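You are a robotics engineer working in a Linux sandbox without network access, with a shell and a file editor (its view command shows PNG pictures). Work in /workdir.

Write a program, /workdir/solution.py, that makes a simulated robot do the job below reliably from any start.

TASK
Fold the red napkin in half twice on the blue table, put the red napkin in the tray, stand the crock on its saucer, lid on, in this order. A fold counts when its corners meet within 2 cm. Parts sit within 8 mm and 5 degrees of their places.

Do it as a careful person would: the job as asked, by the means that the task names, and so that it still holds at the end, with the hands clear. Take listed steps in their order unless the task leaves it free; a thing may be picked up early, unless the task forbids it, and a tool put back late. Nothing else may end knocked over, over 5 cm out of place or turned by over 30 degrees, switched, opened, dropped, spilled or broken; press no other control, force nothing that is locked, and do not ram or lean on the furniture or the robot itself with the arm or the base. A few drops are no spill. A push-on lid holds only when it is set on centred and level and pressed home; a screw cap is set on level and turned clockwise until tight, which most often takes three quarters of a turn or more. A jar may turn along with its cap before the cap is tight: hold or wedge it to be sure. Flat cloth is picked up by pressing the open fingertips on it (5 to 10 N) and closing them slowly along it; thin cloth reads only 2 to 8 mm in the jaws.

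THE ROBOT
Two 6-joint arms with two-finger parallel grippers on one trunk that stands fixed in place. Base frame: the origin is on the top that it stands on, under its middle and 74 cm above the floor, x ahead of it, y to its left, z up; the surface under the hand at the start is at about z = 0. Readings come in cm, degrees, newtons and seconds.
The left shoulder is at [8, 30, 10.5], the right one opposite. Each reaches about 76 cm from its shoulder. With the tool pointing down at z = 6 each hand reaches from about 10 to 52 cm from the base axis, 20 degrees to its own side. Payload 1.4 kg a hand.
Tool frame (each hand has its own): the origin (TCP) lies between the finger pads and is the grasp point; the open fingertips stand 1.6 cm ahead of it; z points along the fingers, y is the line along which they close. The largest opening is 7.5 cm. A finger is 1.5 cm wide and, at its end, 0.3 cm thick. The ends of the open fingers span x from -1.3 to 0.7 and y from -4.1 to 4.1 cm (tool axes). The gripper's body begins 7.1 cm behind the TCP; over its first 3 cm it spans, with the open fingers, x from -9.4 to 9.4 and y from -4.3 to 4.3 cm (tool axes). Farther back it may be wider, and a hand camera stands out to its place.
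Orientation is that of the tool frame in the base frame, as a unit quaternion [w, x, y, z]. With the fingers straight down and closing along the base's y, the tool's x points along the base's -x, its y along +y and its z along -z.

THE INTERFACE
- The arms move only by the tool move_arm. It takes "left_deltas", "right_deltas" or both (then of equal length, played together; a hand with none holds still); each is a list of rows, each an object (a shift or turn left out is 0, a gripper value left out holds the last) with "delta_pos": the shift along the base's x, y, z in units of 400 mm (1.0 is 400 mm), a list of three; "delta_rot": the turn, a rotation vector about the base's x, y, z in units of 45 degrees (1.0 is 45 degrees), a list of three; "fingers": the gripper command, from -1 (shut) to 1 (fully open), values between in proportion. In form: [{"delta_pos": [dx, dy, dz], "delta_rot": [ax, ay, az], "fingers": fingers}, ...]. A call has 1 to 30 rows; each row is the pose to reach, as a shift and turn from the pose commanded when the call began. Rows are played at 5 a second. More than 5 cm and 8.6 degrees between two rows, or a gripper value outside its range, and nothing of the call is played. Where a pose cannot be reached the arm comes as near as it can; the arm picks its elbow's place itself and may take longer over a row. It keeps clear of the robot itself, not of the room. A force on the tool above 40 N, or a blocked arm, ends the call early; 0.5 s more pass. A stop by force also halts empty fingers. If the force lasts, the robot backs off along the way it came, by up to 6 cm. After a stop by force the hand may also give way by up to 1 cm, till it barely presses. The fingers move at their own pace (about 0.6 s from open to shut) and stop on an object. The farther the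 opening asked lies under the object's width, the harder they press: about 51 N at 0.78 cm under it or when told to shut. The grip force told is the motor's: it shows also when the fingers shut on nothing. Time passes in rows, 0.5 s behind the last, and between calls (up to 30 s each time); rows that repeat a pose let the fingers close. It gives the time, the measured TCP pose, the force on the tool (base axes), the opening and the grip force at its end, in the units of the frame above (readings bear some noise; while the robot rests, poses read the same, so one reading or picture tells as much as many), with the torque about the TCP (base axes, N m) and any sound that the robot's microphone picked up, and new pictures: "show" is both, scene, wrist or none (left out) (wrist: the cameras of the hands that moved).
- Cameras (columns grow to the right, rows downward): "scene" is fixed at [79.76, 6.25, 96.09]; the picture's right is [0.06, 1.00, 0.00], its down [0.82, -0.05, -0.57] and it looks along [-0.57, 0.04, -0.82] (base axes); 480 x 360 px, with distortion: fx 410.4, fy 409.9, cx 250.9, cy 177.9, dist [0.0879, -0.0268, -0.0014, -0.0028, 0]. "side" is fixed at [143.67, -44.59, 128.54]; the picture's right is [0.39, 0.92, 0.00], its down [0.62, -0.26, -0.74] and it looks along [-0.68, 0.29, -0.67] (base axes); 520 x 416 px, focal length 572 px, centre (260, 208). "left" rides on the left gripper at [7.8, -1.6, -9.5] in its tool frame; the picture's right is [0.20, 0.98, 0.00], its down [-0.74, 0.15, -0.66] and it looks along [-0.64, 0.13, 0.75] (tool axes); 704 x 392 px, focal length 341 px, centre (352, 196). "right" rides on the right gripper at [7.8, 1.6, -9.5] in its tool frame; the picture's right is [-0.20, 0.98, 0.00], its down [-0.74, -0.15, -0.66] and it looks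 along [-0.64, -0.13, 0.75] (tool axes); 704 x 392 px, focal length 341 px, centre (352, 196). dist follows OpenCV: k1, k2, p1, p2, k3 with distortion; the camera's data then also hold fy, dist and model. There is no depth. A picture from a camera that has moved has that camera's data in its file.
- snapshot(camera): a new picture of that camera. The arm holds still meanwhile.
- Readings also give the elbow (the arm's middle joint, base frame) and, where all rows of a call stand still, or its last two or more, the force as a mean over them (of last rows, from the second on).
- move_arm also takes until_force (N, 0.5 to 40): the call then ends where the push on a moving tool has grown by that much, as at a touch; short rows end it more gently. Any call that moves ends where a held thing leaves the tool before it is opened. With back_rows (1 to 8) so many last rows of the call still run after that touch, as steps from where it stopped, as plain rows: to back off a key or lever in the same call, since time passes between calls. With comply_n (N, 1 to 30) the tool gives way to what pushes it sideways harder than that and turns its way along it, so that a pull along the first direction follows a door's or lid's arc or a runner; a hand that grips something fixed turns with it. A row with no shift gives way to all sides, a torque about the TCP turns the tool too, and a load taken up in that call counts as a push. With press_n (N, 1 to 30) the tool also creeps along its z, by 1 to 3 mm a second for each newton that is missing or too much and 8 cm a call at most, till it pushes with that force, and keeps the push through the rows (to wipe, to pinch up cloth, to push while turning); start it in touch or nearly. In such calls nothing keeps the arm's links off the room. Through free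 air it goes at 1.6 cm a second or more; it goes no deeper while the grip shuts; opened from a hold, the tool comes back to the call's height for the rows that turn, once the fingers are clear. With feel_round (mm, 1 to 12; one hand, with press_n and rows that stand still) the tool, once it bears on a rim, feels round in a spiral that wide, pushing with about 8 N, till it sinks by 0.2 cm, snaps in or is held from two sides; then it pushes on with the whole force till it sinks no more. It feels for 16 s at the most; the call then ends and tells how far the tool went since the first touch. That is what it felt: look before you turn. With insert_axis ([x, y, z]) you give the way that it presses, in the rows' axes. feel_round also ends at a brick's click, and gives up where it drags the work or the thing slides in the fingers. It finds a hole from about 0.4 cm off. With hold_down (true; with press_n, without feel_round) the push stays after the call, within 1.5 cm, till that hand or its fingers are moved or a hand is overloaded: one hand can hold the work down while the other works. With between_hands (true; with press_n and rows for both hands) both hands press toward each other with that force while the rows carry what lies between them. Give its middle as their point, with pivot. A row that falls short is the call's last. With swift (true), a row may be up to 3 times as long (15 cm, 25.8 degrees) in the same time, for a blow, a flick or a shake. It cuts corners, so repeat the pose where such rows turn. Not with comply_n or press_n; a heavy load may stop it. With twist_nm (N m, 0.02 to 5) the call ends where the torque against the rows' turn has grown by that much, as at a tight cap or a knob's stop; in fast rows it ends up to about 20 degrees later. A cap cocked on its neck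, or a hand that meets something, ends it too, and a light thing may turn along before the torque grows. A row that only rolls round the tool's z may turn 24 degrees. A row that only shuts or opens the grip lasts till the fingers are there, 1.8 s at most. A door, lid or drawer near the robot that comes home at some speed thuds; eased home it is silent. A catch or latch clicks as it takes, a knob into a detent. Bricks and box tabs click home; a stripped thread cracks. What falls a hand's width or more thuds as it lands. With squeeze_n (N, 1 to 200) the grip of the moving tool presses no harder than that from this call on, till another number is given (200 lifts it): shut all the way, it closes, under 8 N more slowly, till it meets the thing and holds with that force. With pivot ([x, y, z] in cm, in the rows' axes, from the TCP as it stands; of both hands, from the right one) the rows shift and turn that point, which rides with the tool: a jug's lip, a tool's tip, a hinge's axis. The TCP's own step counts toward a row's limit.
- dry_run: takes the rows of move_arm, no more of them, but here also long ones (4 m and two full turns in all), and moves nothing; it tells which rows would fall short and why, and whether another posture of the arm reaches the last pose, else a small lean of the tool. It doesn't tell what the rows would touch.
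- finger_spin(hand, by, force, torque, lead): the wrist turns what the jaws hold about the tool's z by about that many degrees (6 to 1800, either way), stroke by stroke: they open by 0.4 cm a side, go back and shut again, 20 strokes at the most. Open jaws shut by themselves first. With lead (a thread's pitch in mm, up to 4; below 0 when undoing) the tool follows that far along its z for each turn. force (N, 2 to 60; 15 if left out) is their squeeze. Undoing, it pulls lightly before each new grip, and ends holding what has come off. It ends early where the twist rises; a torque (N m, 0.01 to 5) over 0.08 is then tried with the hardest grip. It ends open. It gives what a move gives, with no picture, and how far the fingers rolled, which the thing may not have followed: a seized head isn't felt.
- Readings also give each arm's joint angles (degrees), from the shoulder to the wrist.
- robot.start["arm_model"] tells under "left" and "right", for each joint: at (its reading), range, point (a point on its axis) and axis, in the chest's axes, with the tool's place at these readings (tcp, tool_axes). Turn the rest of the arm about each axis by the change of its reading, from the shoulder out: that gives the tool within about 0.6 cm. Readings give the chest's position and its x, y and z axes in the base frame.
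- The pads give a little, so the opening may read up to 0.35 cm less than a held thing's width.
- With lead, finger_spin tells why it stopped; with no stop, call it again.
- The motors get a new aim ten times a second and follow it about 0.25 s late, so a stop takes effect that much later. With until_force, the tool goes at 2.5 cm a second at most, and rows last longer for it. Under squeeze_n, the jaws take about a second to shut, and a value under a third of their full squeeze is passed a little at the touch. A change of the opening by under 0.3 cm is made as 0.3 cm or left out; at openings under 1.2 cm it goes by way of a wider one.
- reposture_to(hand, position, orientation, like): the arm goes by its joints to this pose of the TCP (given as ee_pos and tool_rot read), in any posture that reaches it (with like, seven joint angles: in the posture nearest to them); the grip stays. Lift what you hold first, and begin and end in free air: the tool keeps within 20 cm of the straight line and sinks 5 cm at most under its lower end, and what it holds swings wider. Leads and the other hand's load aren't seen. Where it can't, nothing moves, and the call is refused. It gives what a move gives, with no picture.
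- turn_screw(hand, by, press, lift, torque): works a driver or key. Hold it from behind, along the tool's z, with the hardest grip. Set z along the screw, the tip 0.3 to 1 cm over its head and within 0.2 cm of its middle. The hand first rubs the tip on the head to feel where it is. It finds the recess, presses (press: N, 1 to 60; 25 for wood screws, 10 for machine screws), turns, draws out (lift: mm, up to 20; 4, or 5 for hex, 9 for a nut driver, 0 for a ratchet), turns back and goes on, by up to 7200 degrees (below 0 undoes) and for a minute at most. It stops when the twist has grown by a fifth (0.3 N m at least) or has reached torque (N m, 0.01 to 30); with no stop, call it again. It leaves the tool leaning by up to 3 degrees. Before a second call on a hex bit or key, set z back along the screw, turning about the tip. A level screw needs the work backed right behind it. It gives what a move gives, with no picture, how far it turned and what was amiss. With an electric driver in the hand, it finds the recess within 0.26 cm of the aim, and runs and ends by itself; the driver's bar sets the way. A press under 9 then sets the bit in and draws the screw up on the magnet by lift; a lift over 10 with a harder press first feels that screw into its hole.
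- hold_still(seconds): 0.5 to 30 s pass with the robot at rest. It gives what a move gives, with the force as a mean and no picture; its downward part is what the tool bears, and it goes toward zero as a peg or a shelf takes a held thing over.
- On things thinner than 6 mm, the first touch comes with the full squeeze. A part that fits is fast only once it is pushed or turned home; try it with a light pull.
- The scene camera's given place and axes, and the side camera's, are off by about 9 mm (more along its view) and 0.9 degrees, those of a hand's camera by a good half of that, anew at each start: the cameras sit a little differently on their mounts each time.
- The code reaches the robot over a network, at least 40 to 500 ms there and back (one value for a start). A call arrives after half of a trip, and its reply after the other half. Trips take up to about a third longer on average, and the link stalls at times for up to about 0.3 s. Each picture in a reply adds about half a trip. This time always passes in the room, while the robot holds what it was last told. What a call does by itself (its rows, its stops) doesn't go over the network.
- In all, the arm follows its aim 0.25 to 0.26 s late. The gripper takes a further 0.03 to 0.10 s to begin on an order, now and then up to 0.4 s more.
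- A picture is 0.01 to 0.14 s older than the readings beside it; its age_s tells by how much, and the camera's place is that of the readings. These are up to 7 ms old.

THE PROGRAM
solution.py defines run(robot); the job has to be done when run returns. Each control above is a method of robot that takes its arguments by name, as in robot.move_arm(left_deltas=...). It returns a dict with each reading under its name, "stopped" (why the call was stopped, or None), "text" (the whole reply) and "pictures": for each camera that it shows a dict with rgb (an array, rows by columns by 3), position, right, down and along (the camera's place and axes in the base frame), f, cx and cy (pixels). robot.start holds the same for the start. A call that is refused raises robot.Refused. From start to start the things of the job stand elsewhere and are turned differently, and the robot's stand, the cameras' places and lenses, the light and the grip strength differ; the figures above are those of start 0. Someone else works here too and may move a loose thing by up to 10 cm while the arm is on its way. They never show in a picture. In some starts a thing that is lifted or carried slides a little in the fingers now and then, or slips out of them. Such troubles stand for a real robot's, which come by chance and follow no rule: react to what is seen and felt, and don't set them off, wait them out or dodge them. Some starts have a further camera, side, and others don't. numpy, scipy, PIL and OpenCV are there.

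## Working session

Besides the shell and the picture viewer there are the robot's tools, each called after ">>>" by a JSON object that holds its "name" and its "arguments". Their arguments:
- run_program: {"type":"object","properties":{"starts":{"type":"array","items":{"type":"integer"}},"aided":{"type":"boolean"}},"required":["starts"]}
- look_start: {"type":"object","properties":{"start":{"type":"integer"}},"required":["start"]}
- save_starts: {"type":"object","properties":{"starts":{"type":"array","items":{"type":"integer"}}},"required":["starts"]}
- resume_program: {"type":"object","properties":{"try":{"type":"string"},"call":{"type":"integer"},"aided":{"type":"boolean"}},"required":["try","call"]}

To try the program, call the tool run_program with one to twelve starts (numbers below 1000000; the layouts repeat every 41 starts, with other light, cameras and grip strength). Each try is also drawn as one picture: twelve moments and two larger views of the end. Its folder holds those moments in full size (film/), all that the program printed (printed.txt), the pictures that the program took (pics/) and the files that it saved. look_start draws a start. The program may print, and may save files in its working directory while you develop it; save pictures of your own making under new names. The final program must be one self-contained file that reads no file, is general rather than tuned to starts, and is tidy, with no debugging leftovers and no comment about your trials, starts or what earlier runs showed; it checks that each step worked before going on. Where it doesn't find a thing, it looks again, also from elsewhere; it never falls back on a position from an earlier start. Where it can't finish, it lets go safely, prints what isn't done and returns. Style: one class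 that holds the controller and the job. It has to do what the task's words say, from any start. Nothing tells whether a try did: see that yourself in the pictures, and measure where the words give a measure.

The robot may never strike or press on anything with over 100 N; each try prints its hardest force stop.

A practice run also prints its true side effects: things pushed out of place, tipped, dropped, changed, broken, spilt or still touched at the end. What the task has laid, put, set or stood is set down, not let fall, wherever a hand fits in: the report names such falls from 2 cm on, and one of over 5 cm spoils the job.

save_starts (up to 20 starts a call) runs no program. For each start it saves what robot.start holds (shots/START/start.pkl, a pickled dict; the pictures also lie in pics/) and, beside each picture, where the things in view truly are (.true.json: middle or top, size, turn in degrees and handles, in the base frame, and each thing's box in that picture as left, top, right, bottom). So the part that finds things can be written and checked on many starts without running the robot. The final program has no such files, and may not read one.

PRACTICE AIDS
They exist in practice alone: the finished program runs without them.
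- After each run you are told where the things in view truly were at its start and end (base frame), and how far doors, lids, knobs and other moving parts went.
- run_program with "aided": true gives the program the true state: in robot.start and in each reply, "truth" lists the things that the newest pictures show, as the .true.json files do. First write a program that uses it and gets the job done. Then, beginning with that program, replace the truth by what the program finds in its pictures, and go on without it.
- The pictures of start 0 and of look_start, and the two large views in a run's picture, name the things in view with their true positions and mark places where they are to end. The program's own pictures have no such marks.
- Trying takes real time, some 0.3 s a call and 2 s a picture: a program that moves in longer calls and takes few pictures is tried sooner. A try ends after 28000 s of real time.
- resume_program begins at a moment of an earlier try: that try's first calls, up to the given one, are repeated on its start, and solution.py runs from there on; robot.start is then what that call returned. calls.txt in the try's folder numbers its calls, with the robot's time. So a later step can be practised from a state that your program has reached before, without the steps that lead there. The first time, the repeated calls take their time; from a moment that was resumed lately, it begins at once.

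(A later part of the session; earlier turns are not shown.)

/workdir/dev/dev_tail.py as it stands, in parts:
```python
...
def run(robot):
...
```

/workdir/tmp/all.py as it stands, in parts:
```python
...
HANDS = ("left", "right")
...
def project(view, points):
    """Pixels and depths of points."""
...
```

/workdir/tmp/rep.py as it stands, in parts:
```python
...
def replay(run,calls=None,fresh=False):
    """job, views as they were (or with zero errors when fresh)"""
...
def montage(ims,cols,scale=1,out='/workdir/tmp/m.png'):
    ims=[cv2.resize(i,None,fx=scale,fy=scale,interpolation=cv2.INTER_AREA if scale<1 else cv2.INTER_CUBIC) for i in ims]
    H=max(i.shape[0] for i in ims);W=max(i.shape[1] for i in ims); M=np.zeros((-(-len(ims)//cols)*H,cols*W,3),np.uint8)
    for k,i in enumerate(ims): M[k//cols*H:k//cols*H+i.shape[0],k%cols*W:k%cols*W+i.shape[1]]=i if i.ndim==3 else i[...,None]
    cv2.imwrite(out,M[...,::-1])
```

```bash
cd /workdir; diff <(cat dev_bak014/p5_spread.py) <(cat dev/p5_spread.py) | grep '^<' | cut -c3- | head -150; diff dev_bak014/p3_cloth.py dev/p3_cloth.py | grep '^<' | cut -c3-
```

```text
        above = lambda z: {h: (vec(*xy, self.level(xy) + z) - 1.6 * R[:, 2], R) for h, (xy, R) in grips.items()}
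        if any(np.linalg.norm(self.tip(h)[:2] - xy) > 1 for h, (xy, R) in grips.items()):
        self.nudge({h: (self.level(xy) - press[h] - self.tip(h)[2]) * UP for h, (xy, R) in grips.items()}, step=0.7)
            self.swing({h: REST[h] for h in idle})
    def take(self, hand, shape, merit, inset=1.0):
        """Pinch the napkin just inside the best point of its outline that the hand can get at; where it is held."""
        merit = np.array(merit, float)
        for _ in range(12):
            point = shape.rim[merit.argmax()]
            way = inward(shape, point)
            if self.stance(hand, point + inset * way, way, 4.0) is not None:
            merit[np.linalg.norm(shape.rim - point, axis=1) < 3] -= 100
        for deeper, opening in ((0, 4.0), (1, 5.5)):
            R = self.stance(hand, point + (inset + deeper) * way, way, opening)
            if R is not None:
                spot = self.pinch({hand: (point + (inset + deeper) * way, R)}, opening)[hand]
                if self.holds(hand):
                    return spot
    def lay_out(self, span, taut):
            edge = max(14, span / 2)
        turns = {h: self.radial(h, self.at(-5, 14, 0, h)) for h in HANDS}
        through({h: vec(*(0.96 * self.tip(h) + 0.04 * self.tip(OTHER[h]))[:2], 16) for h in HANDS}, raised)
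        if not taut:
            span = self.stretch(sum(raised.values()) / 2, turns, span + 2) + 0.3
        deep = 29 if span < 34 else 25
        ahead = deep - 5
        while np.linalg.norm(pair(ahead, 0, span)[self.far][:2] - BASE[self.far]) > 68:
            ahead -= 1
        through(pair(ahead, deep + 3, span), rest=3)
        through(pair(ahead - 3, deep - 1, span), pair(-13, 1.5 if span < 32 else 3.5, span), step=3.0)
        return span
        """Take the napkin by a point that sticks out and let it hang."""
        self.swing({OTHER[hand]: REST[OTHER[hand]]})
        merit = np.linalg.norm(shape.rim - shape.cells.mean(0), axis=1)
        merit -= 3 * np.maximum(3 - np.abs(self.clearance(shape.rim)), 0)
        merit -= np.maximum(np.linalg.norm(shape.rim - BASE[hand], axis=1) - 52, 0)
        here = self.take(hand, shape, merit, 2.0)
    def open_out(self, shape):
        """From a heap to a nearly flat napkin: a corner hangs lowest, and the next lies between it and the first hold."""
        ahead = self.axes[:2, 0]
            return
        shape = self.map_napkin([far], ring(self.at(0, 5, 0, far), 9, 0.3), lambda xy: (xy - end[:2]) @ way > 15)
        span = np.linalg.norm(self.take(far, shape, shape.rim @ way) - end)
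            span = self.lay_out(span, taut=False)
            self.let_go([near])
            corner = self.tip(far)[:2]
            shape = self.map_napkin([near], ring(self.at(6, 0, 0, far), 15, 0.3), lambda xy: (xy - corner) @ ahead > 12)
            if not again or span < 33 and ((shape.cells - corner) @ ahead > 12).sum() * CELL ** 2 > 270:
            merit = (shape.rim - corner) @ ahead - 100 * (np.linalg.norm(shape.rim - corner, axis=1) > 30.5)
            span = np.linalg.norm(self.take(near, shape, merit)[:2] - corner)
        self.let_go([far])

    def lay_again(self, shape, box):
        """Lay a nearly flat napkin out anew by two of its corners; False if it has no such pair in reach."""
        for left, right in ((0, 3), (1, 2)):
            ends = dict(zip(HANDS, (nearest(shape.rim, box[left]), nearest(shape.rim, box[right]))))
            if not 25 < np.linalg.norm(ends["left"] - ends["right"]) < 34:
                continue
            ways = {h: inward(shape, p) for h, p in ends.items()}
            grips = self.stances({h: p + 1.1 * ways[h] for h, p in ends.items()}, ways, 4.0)
            if grips is None:
                continue
            self.swing(REST)
            spots = self.pinch(grips, 4.0)
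            for hand in HANDS:
                if not self.holds(hand):
                    spots.update(self.pinch({hand: (ends[hand] + 2.1 * ways[hand], grips[hand][1])}, 5.5))
            span = np.linalg.norm(spots["left"] - spots["right"])
            self.lay_out(span, taut=False)
            self.let_go(HANDS)
            return True
        return False

    def is_flat(self, shape, box):
        return np.abs(sides(box) - SIDE).max() < 1.5 and blunt(shape, box).max() < 1.2 and ragged(shape, box) < 1.0
        guess, relays = ring(self.places["napkin"], 11, 0.3), 0
        for _ in range(8):
            grips = self.crease_grips(box) if self.is_flat(shape, box) else None
            relays = relays + 1 if shape.area > 600 and relays < 3 and self.lay_again(shape, box) else 0
            if not relays:
                self.open_out(shape)
SIDE = 31.2
def inward(shape, point, radius=4.0):
    """The way from a point of the outline into the cloth."""
    return unit(shape.cells[np.linalg.norm(shape.cells - point, axis=1) < radius].mean(0) - point)
def ragged(shape, box):
    """How far the outline strays from the four sides."""
    return np.percentile([abs(cv2.pointPolygonTest(polygon, (float(x), float(y)), True)) for x, y in shape.rim], 98)
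```

```bash
cd /workdir; cat tmp/ear.py; python3 tmp/ear.py 015 | cut -c1-150 | head -120
```

```text
exec(open('/workdir/tmp/rep.py').read())
import re
for run in sorted(os.listdir('/workdir/runs')):
    if run[:3] not in sys.argv[1:]: continue
    T=trace(run); Z=[t[2] for t in T if t[0]=='zone']
    P=[(int(g[1]),int(g[4]),float(g[5]),float(g[3]),g[2]) for g in (re.search(r'\[(\d+) .* pinch .* op ([\d.]+) .* w ([\d.]+) corner (\d) at ([\d.]+)',l) for l in open(f'/workdir/runs/{run}/log.txt')) if g]
    for t in T:
        if t[0]!='shape' or not t[3]: continue
        sh=Shape(*t[2])
        if sh.area<600: continue
        box=corners(sh,Z[0]['axes'][:,0]); C=np.array(t[3]['own_corners'])
        far=box[0]-box[3]; back=vec(-far[1],far[0])/np.linalg.norm(far); d=(sh.rim-box[0])@back
        if ragged(Shape(sh.cells,sh.rim[d<19],0),box)>2.0: continue
        out=[]
        for k in (0,3):
            i=np.linalg.norm(C[:,:2]-box[k],axis=1).argmin(); e=np.linalg.norm(C[i,:2]-box[k])
            out.append(f"c{i} z{C[i,2]} e{e:.1f} {'EAR' if C[i,2]>0.9 or e>2 else '   '} "+' '.join(f"{p[0]}:d{p[2]}w{p[3]}" for p in P if p[0]<t[1] and p[1]==i and p[2]<4.5).ljust(50))
        print((run[9:]+':'+str(t[1])).ljust(7),*out)Traceback (most recent call last):
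  File "/workdir/tmp/ear.py", line 13, in <module>
    if ragged(Shape(sh.cells,sh.rim[d<19],0),box)>2.0: continue
       ~~~~~~^^^^^^^^^^^^^^^^^^^^^^^^^^^^^^^^^^^^
  File "/workdir/tmp/all.py", line 478, in ragged
    return np.percentile([abs(cv2.pointPolygonTest(polygon, (float(x), float(y)), True)) for x, y in rim], 98)
                                                                                             ^^^^
ValueError: too many values to unpack (expected 2)
```

```bash
cd /workdir; cat tmp/rep.py tmp/maps.py tmp/crop.py tmp/mkres.py tmp/pic.py tmp/ed.py; cat dev/build.sh; ls runs | sed 's/_.*//' | uniq -c
```

```text
import json,glob,pickle,sys,os
open('/workdir/tmp/all.py','w').write(''.join(open(_f).read() for _f in sorted(glob.glob('/workdir/dev/p[0-9]*.py')))); exec(compile(open('/workdir/tmp/all.py').read(),'/workdir/tmp/all.py','exec'))
np.set_printoptions(precision=2,suppress=True,linewidth=200)
NAMES = {"saucer": "saucer", "lid": "crock lid", "crock": "soup crock", "tray": "tray", "napkin": "red napkin"}
def things(s):
    T={}
    for f in glob.glob(f'/workdir/shots/{s}/pics/*.true.json') or glob.glob(f'/workdir/shots/{s%41}/pics/*.true.json'):
        for t in json.load(open(f))['things']: T[t['name']]=t
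    return T
class FakeRobot:
    def __init__(s,start): s.start=start
def trace(run):
    out=[]
    with open(f'/workdir/runs/{run}/trace.pkl','rb') as f:
        while True:
            try: out.append(pickle.load(f))
            except Exception: return out
def replay(run,calls=None,fresh=False):
    """job, views as they were (or with zero errors when fresh)"""
    tr=[t for t in trace(run) if t[0]=='view']; j=Job(FakeRobot(tr[0][4])); V=[]
    files={n:iter(sorted(glob.glob(f'/workdir/runs/{run}/pics/*_{n}.png'),key=lambda f:int(f.split('/')[-1].split('_')[0]))) for n in ('left','right','scene','side')}
    for _,call,name,pic,state,errors,places,truth in tr:
        f=next(files[name])
        if calls is not None and call not in calls: continue
        j.state=state
        if not fresh: j.errors=errors; j.places=places
        v=j.view(name,dict(pic,rgb=cv2.imread(f)[...,::-1].copy())); v['call']=call; v['truth']=truth; v['places']=places; V.append(v)
    return j,V
def montage(ims,cols,scale=1,out='/workdir/tmp/m.png'):
    ims=[cv2.resize(i,None,fx=scale,fy=scale,interpolation=cv2.INTER_AREA if scale<1 else cv2.INTER_CUBIC) for i in ims]
    H=max(i.shape[0] for i in ims);W=max(i.shape[1] for i in ims); M=np.zeros((-(-len(ims)//cols)*H,cols*W,3),np.uint8)
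    for k,i in enumerate(ims): M[k//cols*H:k//cols*H+i.shape[0],k%cols*W:k%cols*W+i.shape[1]]=i if i.ndim==3 else i[...,None]
    cv2.imwrite(out,M[...,::-1])
import sys
exec(open('/workdir/tmp/rep.py').read())
# maps.py RUN SIZE MAXCOLS starts...
run=sys.argv[1]; S=int(sys.argv[2]); M=int(sys.argv[3]); rows=[]
for s in sys.argv[4:]:
    s,*rng=s.split(':'); T=trace(f'{run}_start{s}'); Z=[t[2] for t in T if t[0]=='zone']; ims=[]
    for t in T:
        if t[0]!='shape' or rng and not int(rng[0])<=t[1]<=int(rng[1]): continue
        sh=Shape(*t[2]); mid=Z[0]['middle'][:2] if Z else sh.cells.mean(0)
        if np.linalg.norm(sh.cells.mean(0)-mid)>22: mid=sh.cells.mean(0)
        im=np.full((S,S,3),40,np.uint8); k=S/52; px=lambda p:np.round(S/2-(np.array(p)[...,:2]-mid)[...,::-1]*k).astype(np.int32)
        P=px(sh.cells).clip(0,S-1); im[P[:,1],P[:,0]]=(200,90,60); im=cv2.morphologyEx(im,cv2.MORPH_CLOSE,np.ones((2,2),np.uint8))
        if t[3]:
            for i,c in enumerate(t[3]['own_corners']): cv2.circle(im,tuple(px(c).tolist()),3,[(255,255,0),(0,255,0),(0,255,255),(255,255,255)][i],-1 if c[2]<0.35 else 1)
        cv2.putText(im,f"{s}:{t[1]}"+(f" {t[3]['lies_open']}" if t[3] else ''),(2,11),0,.38,(255,255,255)); im[0]=90; im[:,0]=90; ims.append(im)
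    for i in range(0,len(ims),M): rows.append(ims[i:i+M])
n=max(len(r) for r in rows)
cv2.imwrite('/workdir/tmp/m.png',np.vstack([np.hstack(r+[np.zeros((S,S,3),np.uint8)]*(n-len(r))) for r in rows])[...,::-1])
import sys
exec(open('/workdir/tmp/rep.py').read())
# crop.py SIZEcm run:from:to:corner ... : close crops round a true corner from all hand pictures
ims=[]; size=float(sys.argv[1])
for arg in sys.argv[2:]:
    run,a,b,k=arg.split(':'); j,V=replay(run,range(int(a),int(b)+1))
    for v in V:
        if v['name'] not in HANDS: continue
        C=np.array(v['truth']['red napkin']['own_corners']); c=C[int(k)] if k!='m' else C.mean(0)
        uv,d=project(v,c[None]); u,w=uv[0]
        if not(10<u<694 and 10<w<380 and d[0]>3): continue
        r=size/2*341/d[0]; M=np.array([[120/r,0,120-u*120/r],[0,120/r,120-w*120/r]])
        im=cv2.warpAffine(v['rgb'],M,(240,240),flags=cv2.INTER_CUBIC); cv2.circle(im,(120,120),3,(0,255,255),1)
        cv2.putText(im,f"{run[9:]}:{v['call']} z{c[2]}",(3,14),0,.45,(255,255,0)); ims.append(im)
montage(ims[:24],6)
"""mkres.py run:call ... -> dev/res.py with what the program knew at those moments"""
import sys,re,base64,zlib
exec(open('/workdir/tmp/rep.py').read())
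out={}
for k,arg in enumerate(sys.argv[1:]):
    run,call=arg.split(':'); call=int(call); T=trace(run)
    v=[t for t in T if t[0]=='view' and t[1]<=call][-1]; m=[t for t in T if t[0]=='move' and t[1]==call][0]
    z=[t for t in T if t[0]=='zone' and t[1]<=call]
    if z: zone=z[-1][2]
    else:
        l=[l for l in open(f'/workdir/runs/{run}/log.txt') if ' zone ' in l][0]; g=re.search(r'zone \[(.*)\] ([-\d.]+) (\w+)',l)
        zone=dict(middle=vec(*map(float,g[1].split())),axes=turn(UP,float(g[2])),near=g[3],far=OTHER[g[3]])
    L=lambda d:{k:(x.tolist() if hasattr(x,'tolist') else x) for k,x in d.items()}
    top=zone.pop('top',None)
    out[(round(m[3]['time'],1),round(m[3]['left_ee_pos'][0]))]=dict(k=k,name=arg,errors=L(v[5]),places=L(v[6]),aim=L(m[2]),zone=L(zone),top=None if top is None else base64.b64encode(zlib.compress(top.tobytes())).decode())
open('/workdir/dev/res.py','w').write('\nRESUME = '+repr(out)+'\n')
import sys
exec(open('/workdir/tmp/rep.py').read())
# pic.py cols scale run:call,call ...
ims=[]
for arg in sys.argv[3:]:
    run,calls=arg.split(':'); calls=[int(c) for c in calls.split(',')]
    tr=[t for t in trace(run) if t[0]=='view']
    files={n:iter(sorted(glob.glob(f'/workdir/runs/{run}/pics/*_{n}.png'),key=lambda f:int(f.split('/')[-1].split('_')[0]))) for n in ('left','right','scene','side')}
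    for t in tr:
        f=next(files[t[2]])
        if t[1] in calls:
            im=cv2.imread(f)[...,::-1].copy(); cv2.putText(im,f'{run[9:]}:{t[1]} {t[2]}',(5,22),0,.7,(255,255,0),2); ims.append(im)
montage(ims,int(sys.argv[1]),float(sys.argv[2]))
def edit(p, pairs):
    p='/workdir/'+p; s=open(p).read()
    for a,b in pairs:
        assert s.count(a)==1,(p,a,s.count(a))
        s=s.replace(a,b)
    open(p,'w').write(s)
def between(p,a,b,new):
    p='/workdir/'+p; s=open(p).read(); i=s.index(a); k=s.index(b,i) if b else len(s)
    open(p,'w').write(s[:i]+new+s[k:])
#!/bin/bash
# build.sh [experiment file]: without an argument the final program
cd /workdir/dev
if [ -z "$1" ]; then cat p[0-9]*.py main.py > ../solution.py; else cat p[0-9]*.py dev_tail.py res.py xh.py "$1" > ../solution.py; fi
python3 -m py_compile ../solution.py && date
      1 003
      1 004
      1 005
      4 006
      4 007
     12 009
     12 010
     12 011
      1 012
      1 013
     12 014
     12 015
```

```bash
cd /workdir; sed -i 's/ragged(Shape(sh.cells,sh.rim\[d<19\],0),box)/ragged(sh.rim[d<19],box)/' tmp/ear.py; python3 tmp/ear.py 015 | cut -c1-140 | sed 's/   */  /g'; rm -f tmp/m.png; python3 tmp/maps.py 015 110 16 0 43 85 128 173 216 259 309 329 375 429 480
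```

```text
0:196  c2 z0.2 e0.5  c1 z0.6 e0.4  
0:204  c2 z0.2 e0.6  c1 z0.6 e0.3  
0:248  c3 z1.0 e1.4 EAR 117:d3.9w0.0 126:d1.8w0.17 184:d2.9w0.2  c0 z0.1 e0.4  211:d1.8w0.2  
0:256  c3 z1.0 e1.4 EAR 117:d3.9w0.0 126:d1.8w0.17 184:d2.9w0.2  c0 z0.1 e0.2  211:d1.8w0.2  
128:300 c3 z0.6 e1.4  94:d4.3w0.13 219:d3.7w0.18 252:d3.6w0.21  c0 z0.5 e0.3  161:d0.6w0.18 286:d3.6w0.22  
173:305 c0 z0.2 e0.1  187:d4.2w0.19  c3 z0.1 e2.6 EAR 68:d4.1w0.19 206:d3.5w0.0  
216:286 c2 z0.1 e0.4  c3 z0.7 e0.6  
309:198 c2 z0.3 e0.7  c1 z2.0 e2.6 EAR 68:d4.3w0.19 105:d3.8w0.15  
375:224 c0 z1.0 e0.5 EAR 138:d3.3w0.2  c1 z0.2 e1.0  
375:233 c0 z0.9 e0.5  138:d3.3w0.2  c1 z0.2 e1.0  
375:246 c0 z0.9 e0.8  138:d3.3w0.2  c1 z0.2 e0.5  
375:292 c0 z0.7 e0.1  138:d3.3w0.2  c1 z0.2 e0.1  
43:80  c3 z0.1 e1.5  c0 z0.1 e0.8  
43:99  c3 z0.1 e1.2  c2 z0.1 e0.4  
43:111  c3 z0.1 e1.5  c2 z0.2 e0.3  
43:126  c3 z0.1 e1.5  c2 z0.2 e0.8  
43:143  c3 z0.1 e1.2  c2 z0.2 e0.4  
85:175  c1 z0.1 e1.0  47:d3.3w0.16 131:d0.7w0.19  c2 z0.1 e6.3 EAR 65:d3.8w0.19 104:d2.9w0.29  
85:212  c1 z1.0 e1.1 EAR 47:d3.3w0.16 131:d0.7w0.19 181:d3.9w0.16  c0 z1.5 e2.6 EAR 163:d2.6w0.16  
85:222  c1 z1.0 e1.3 EAR 47:d3.3w0.16 131:d0.7w0.19 181:d3.9w0.16  c0 z1.4 e2.7 EAR 163:d2.6w0.16  
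```

View /workdir/tmp/m.png

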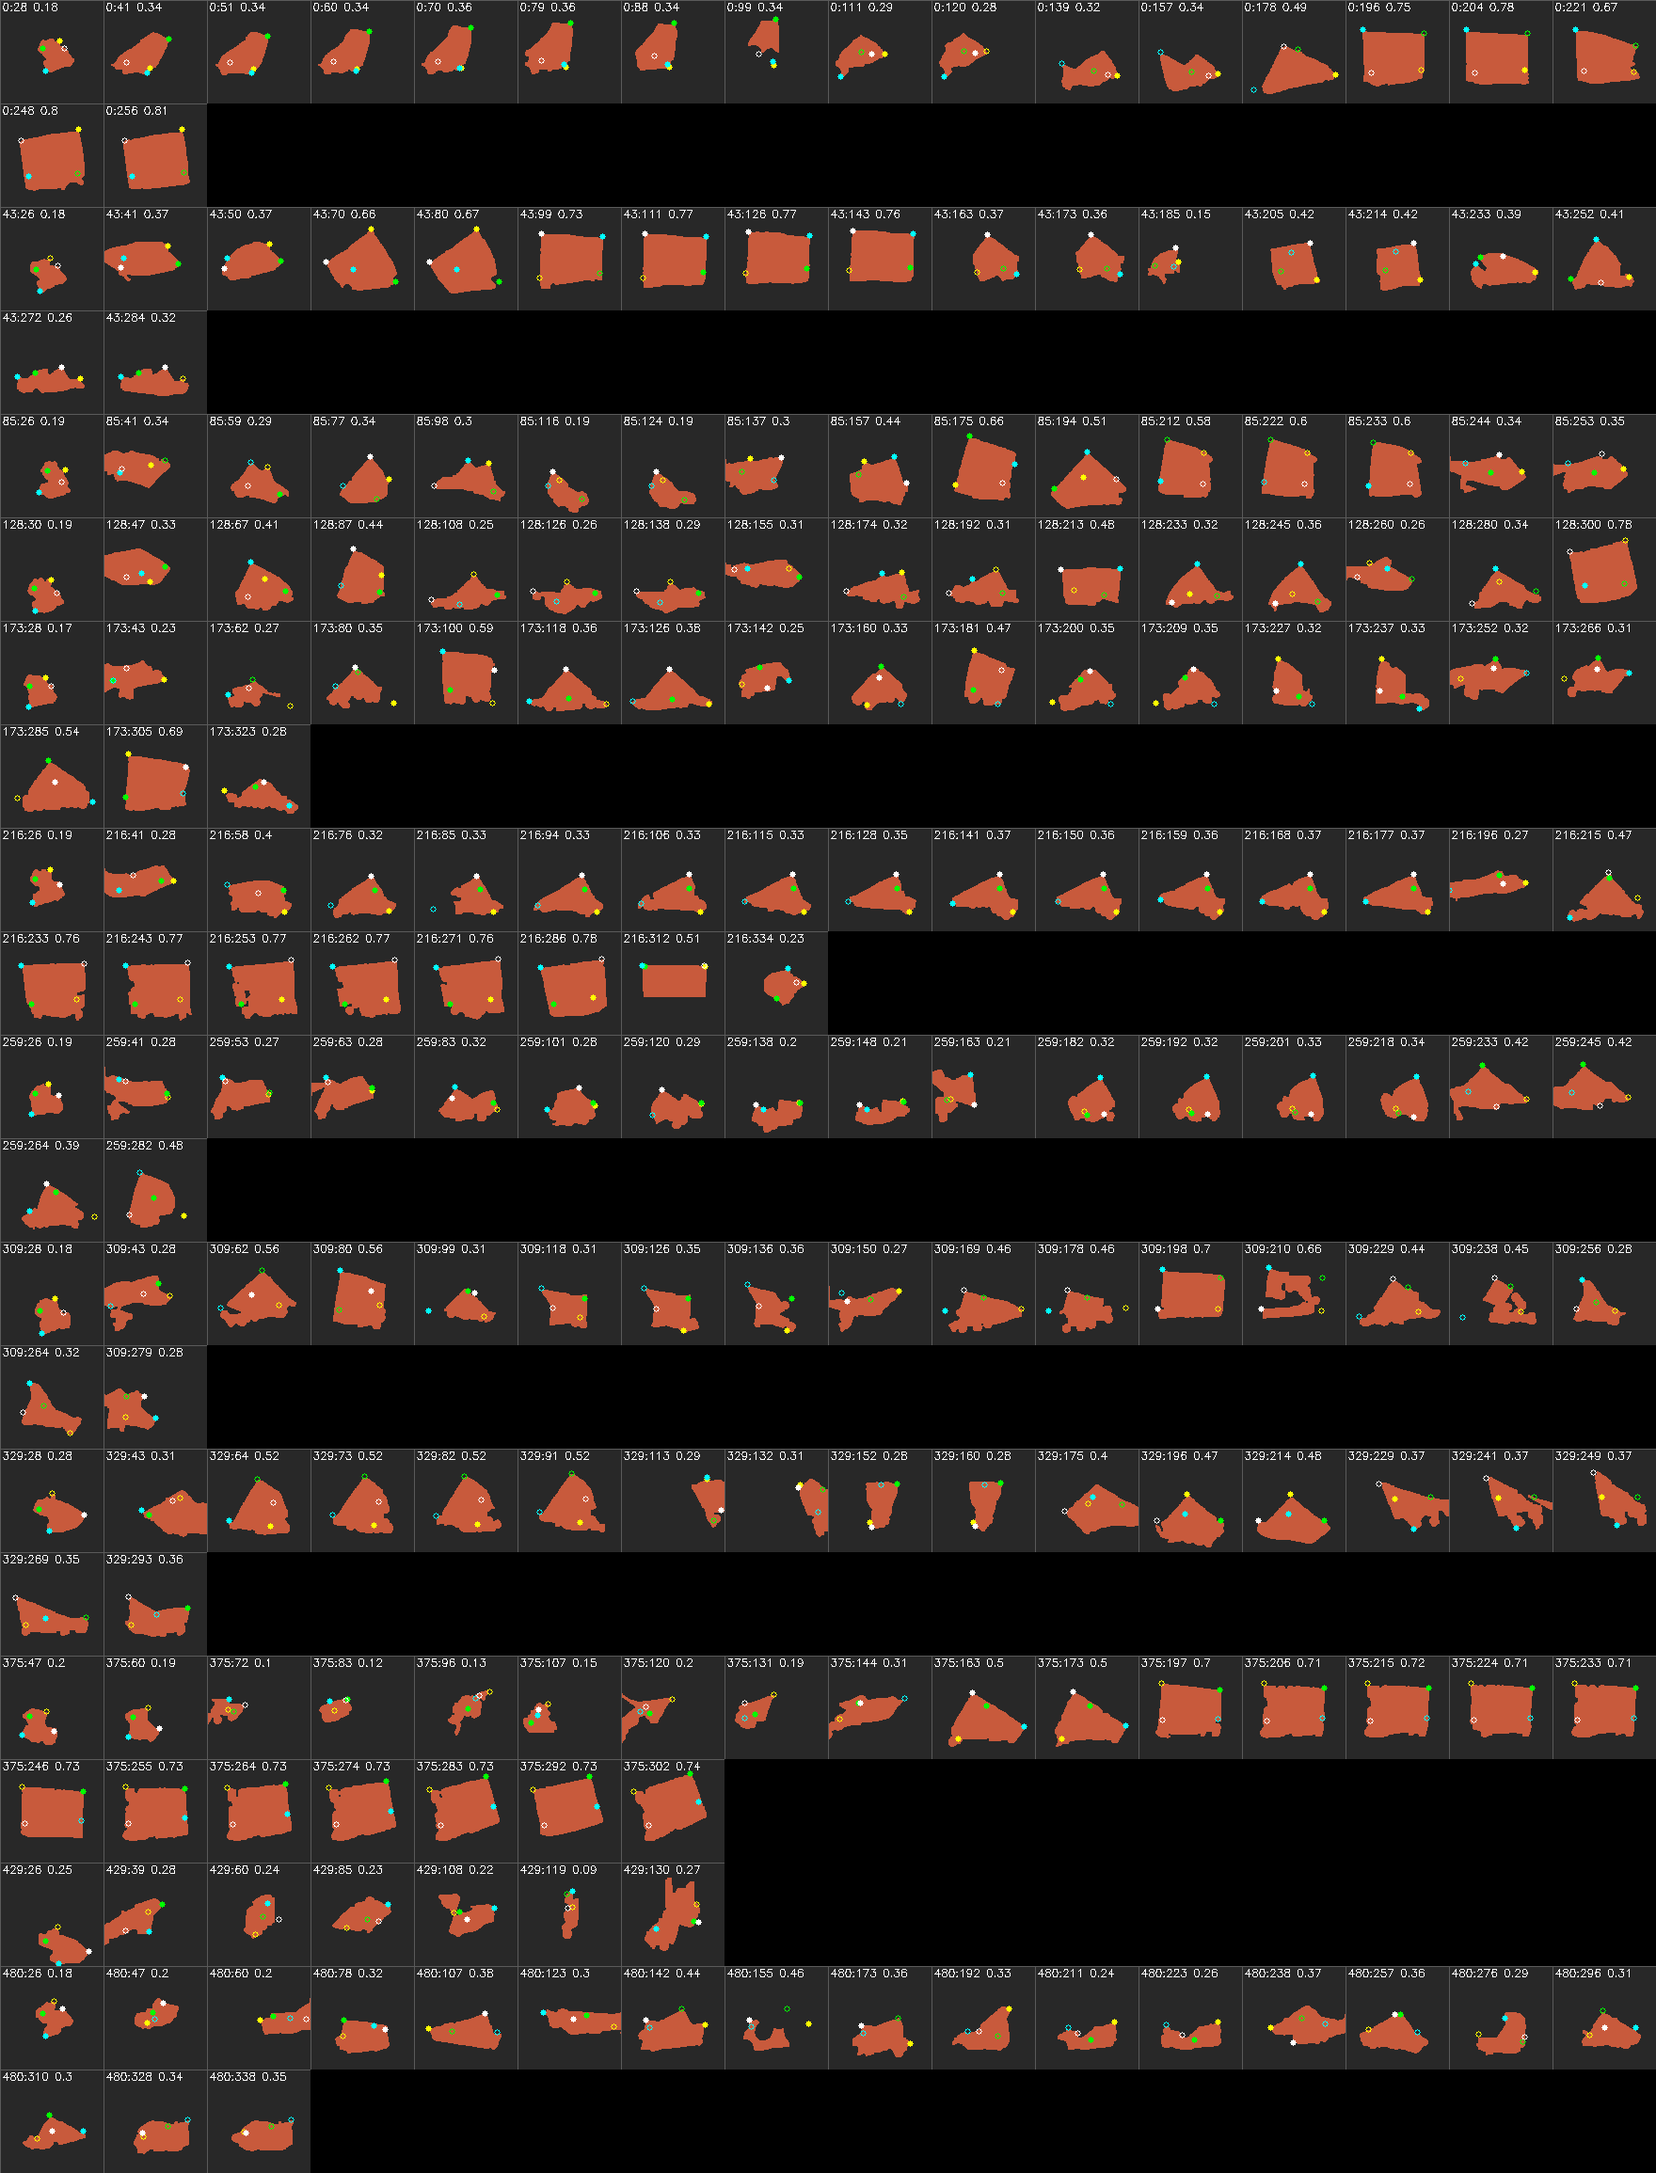

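```bash
cd /workdir; rm -f tmp/m.png; python3 tmp/crop.py 12 015_start0:244:256:3 015_start309:194:210:1 015_start85:208:233:1 015_start85:208:233:0 015_start375:220:246:0 015_start173:300:305:3 015_start43:105:143:3
```

```text
(no output)
```

View /workdir/tmp/m.png

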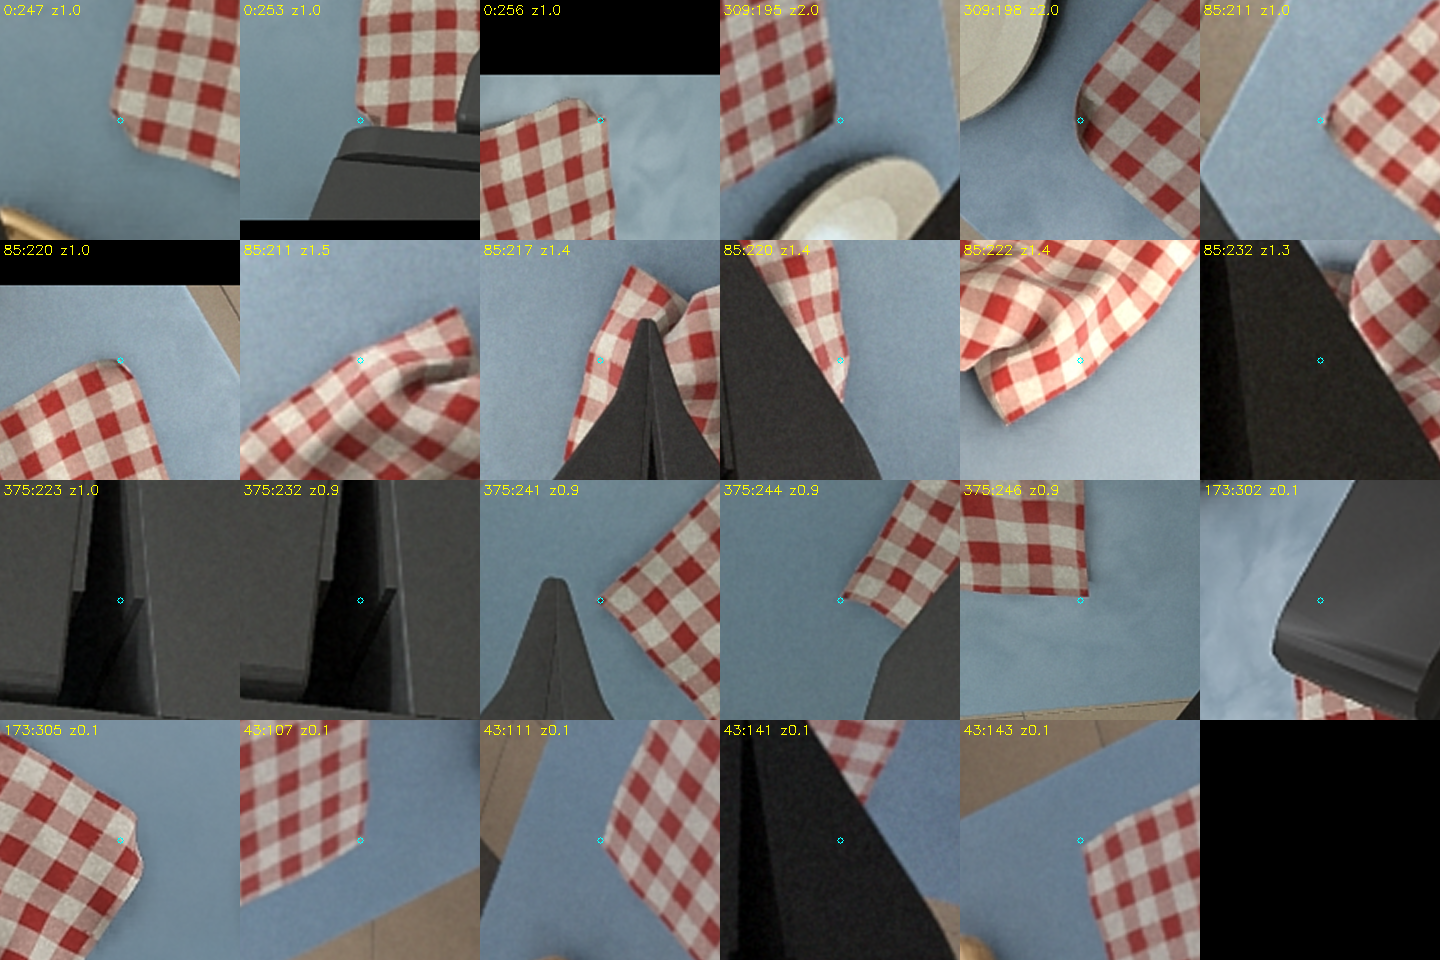

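```bash
cd /workdir; rm -f tmp/m.png; python3 tmp/maps.py 014 110 16 $(ls runs | grep ^014 | sed 's/.*start//' | sort -n)
```

```text
(no output)
```

View /workdir/tmp/m.png

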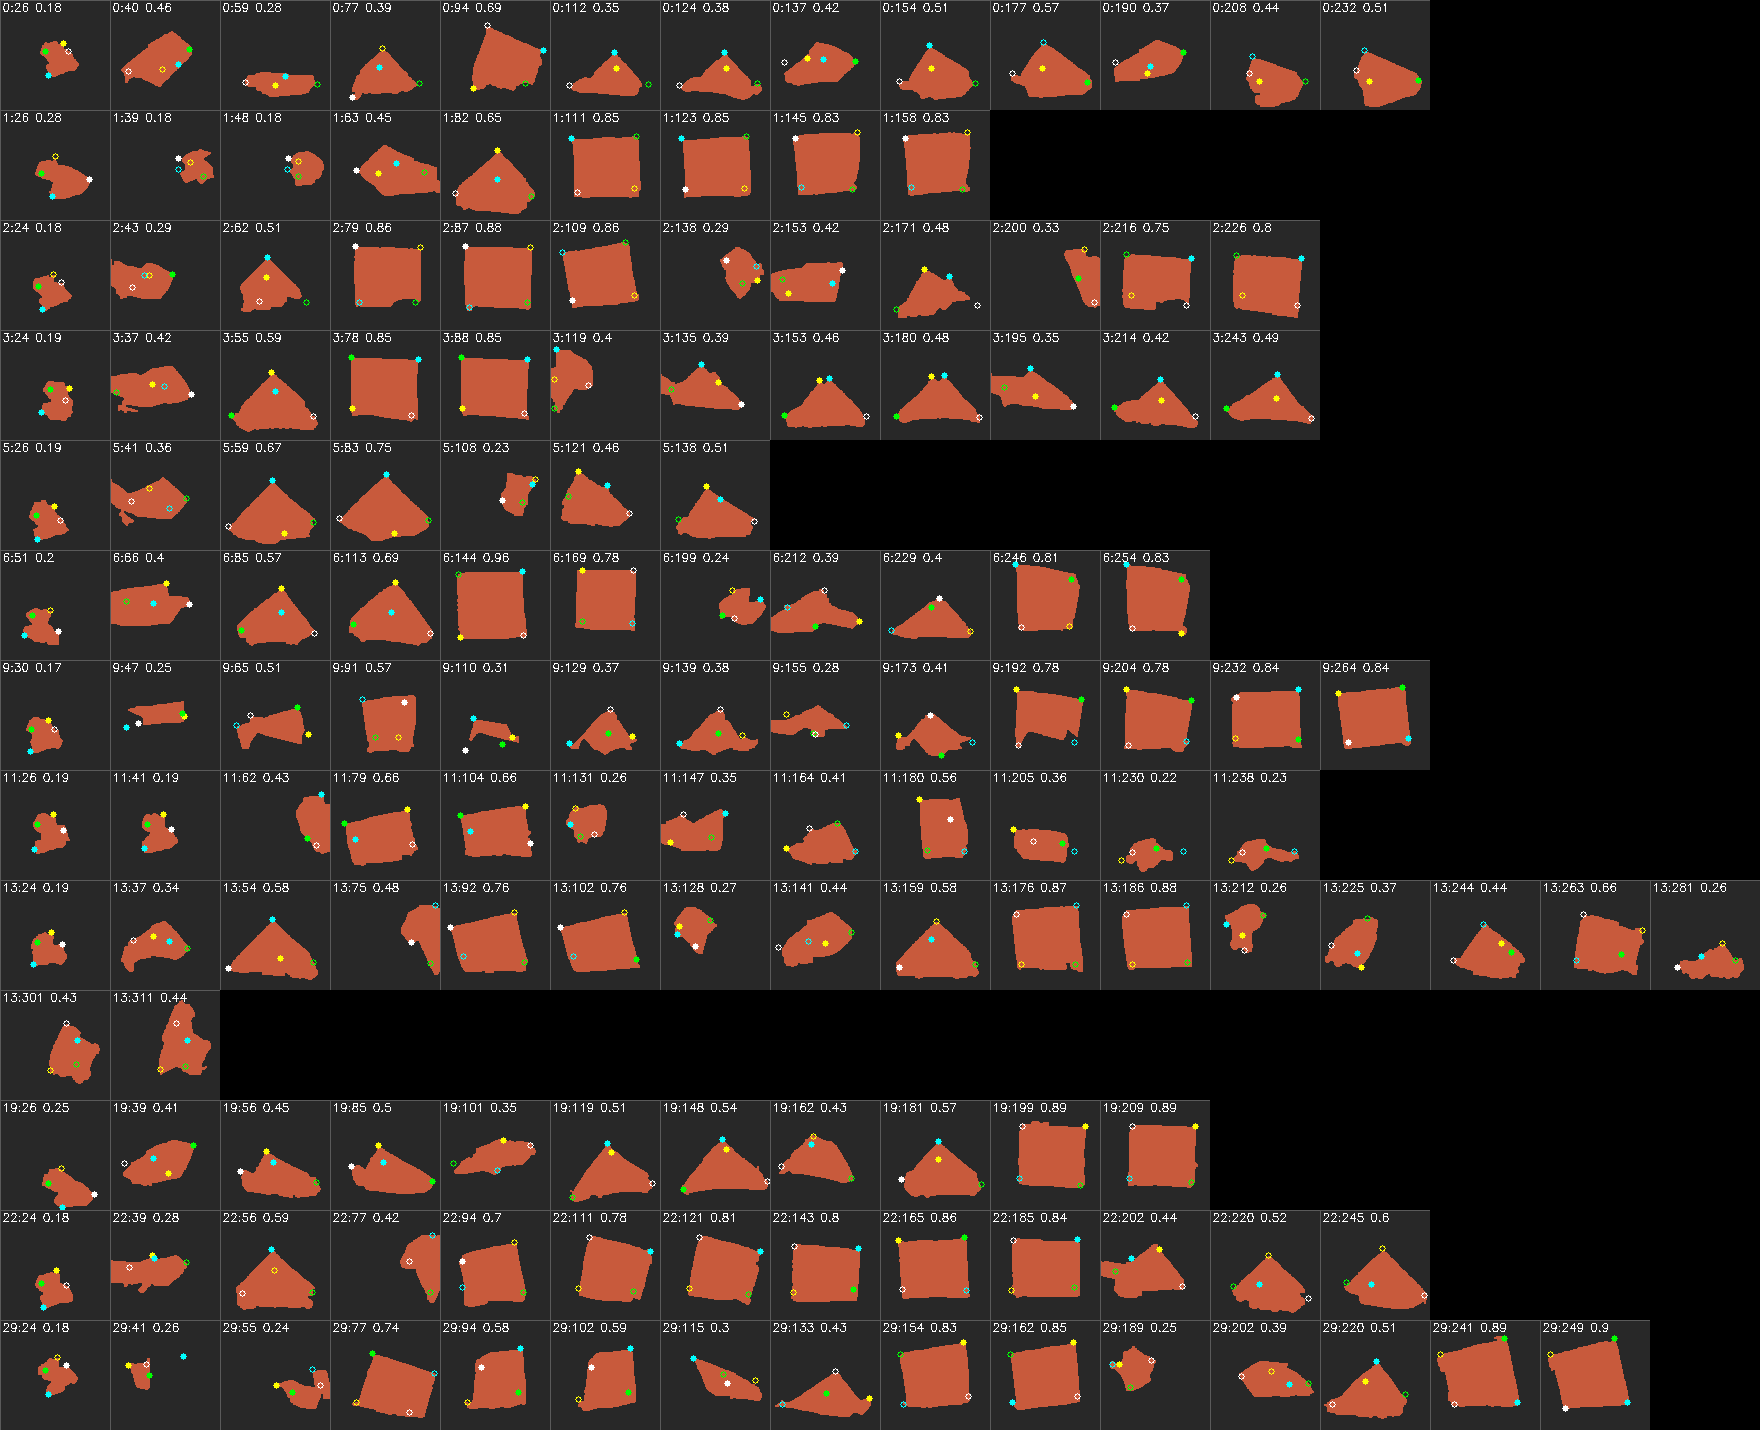

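```bash
cd /workdir; cat > tmp/top.py <<'E'
import sys
exec(open('/workdir/tmp/rep.py').read())
# top.py PX COLS run:from:to ... : every hand picture in the range, rectified onto the table round the napkin
S=int(sys.argv[1]); ims=[]
for arg in sys.argv[3:]:
    run,a,b,*w=arg.split(':'); j,V=replay(run,range(int(a),int(b)+1)); W=float(w[0]) if w else 44
    for v in V:
        if v['name'] not in HANDS: continue
        C=np.array(v['truth']['red napkin']['own_corners']); m=(C.max(0)+C.min(0))[:2]/2 if W>30 else np.array(v['truth']['red napkin']['centre'][:2])
        g=(S/2-np.indices((S,S)).transpose(1,2,0))*W/S+m
        uv,d=project(v,np.dstack([g,np.full((S,S),.3)]))
        im=cv2.remap(v['rgb'],uv[...,0].astype(np.float32),uv[...,1].astype(np.float32),cv2.INTER_CUBIC)
        for i,c in enumerate(C):
            p=v['at']+(c-v['at'])*(v['at'][2]-.3)/(v['at'][2]-c[2])
            cv2.circle(im,tuple(np.round(S/2-(p[:2]-m)[::-1]*S/W).astype(int).tolist()),3,[(255,255,0),(0,255,0),(0,255,255),(255,0,255)][i],-1)
        cv2.putText(im,f"{run[9:]}:{v['call']} z "+' '.join(f'{c[2]:.1f}' for c in C),(3,14),0,.45,(255,255,0)); ims.append(im)
montage(ims,int(sys.argv[2]))
E
rm -f tmp/m.png; python3 tmp/top.py 400 4 014_start2:84:87 014_start3:85:88 014_start1:119:123 014_start22:162:165 014_start19:205:209 014_start6:141:144 014_start29:245:249
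```

```text
(no output)
```

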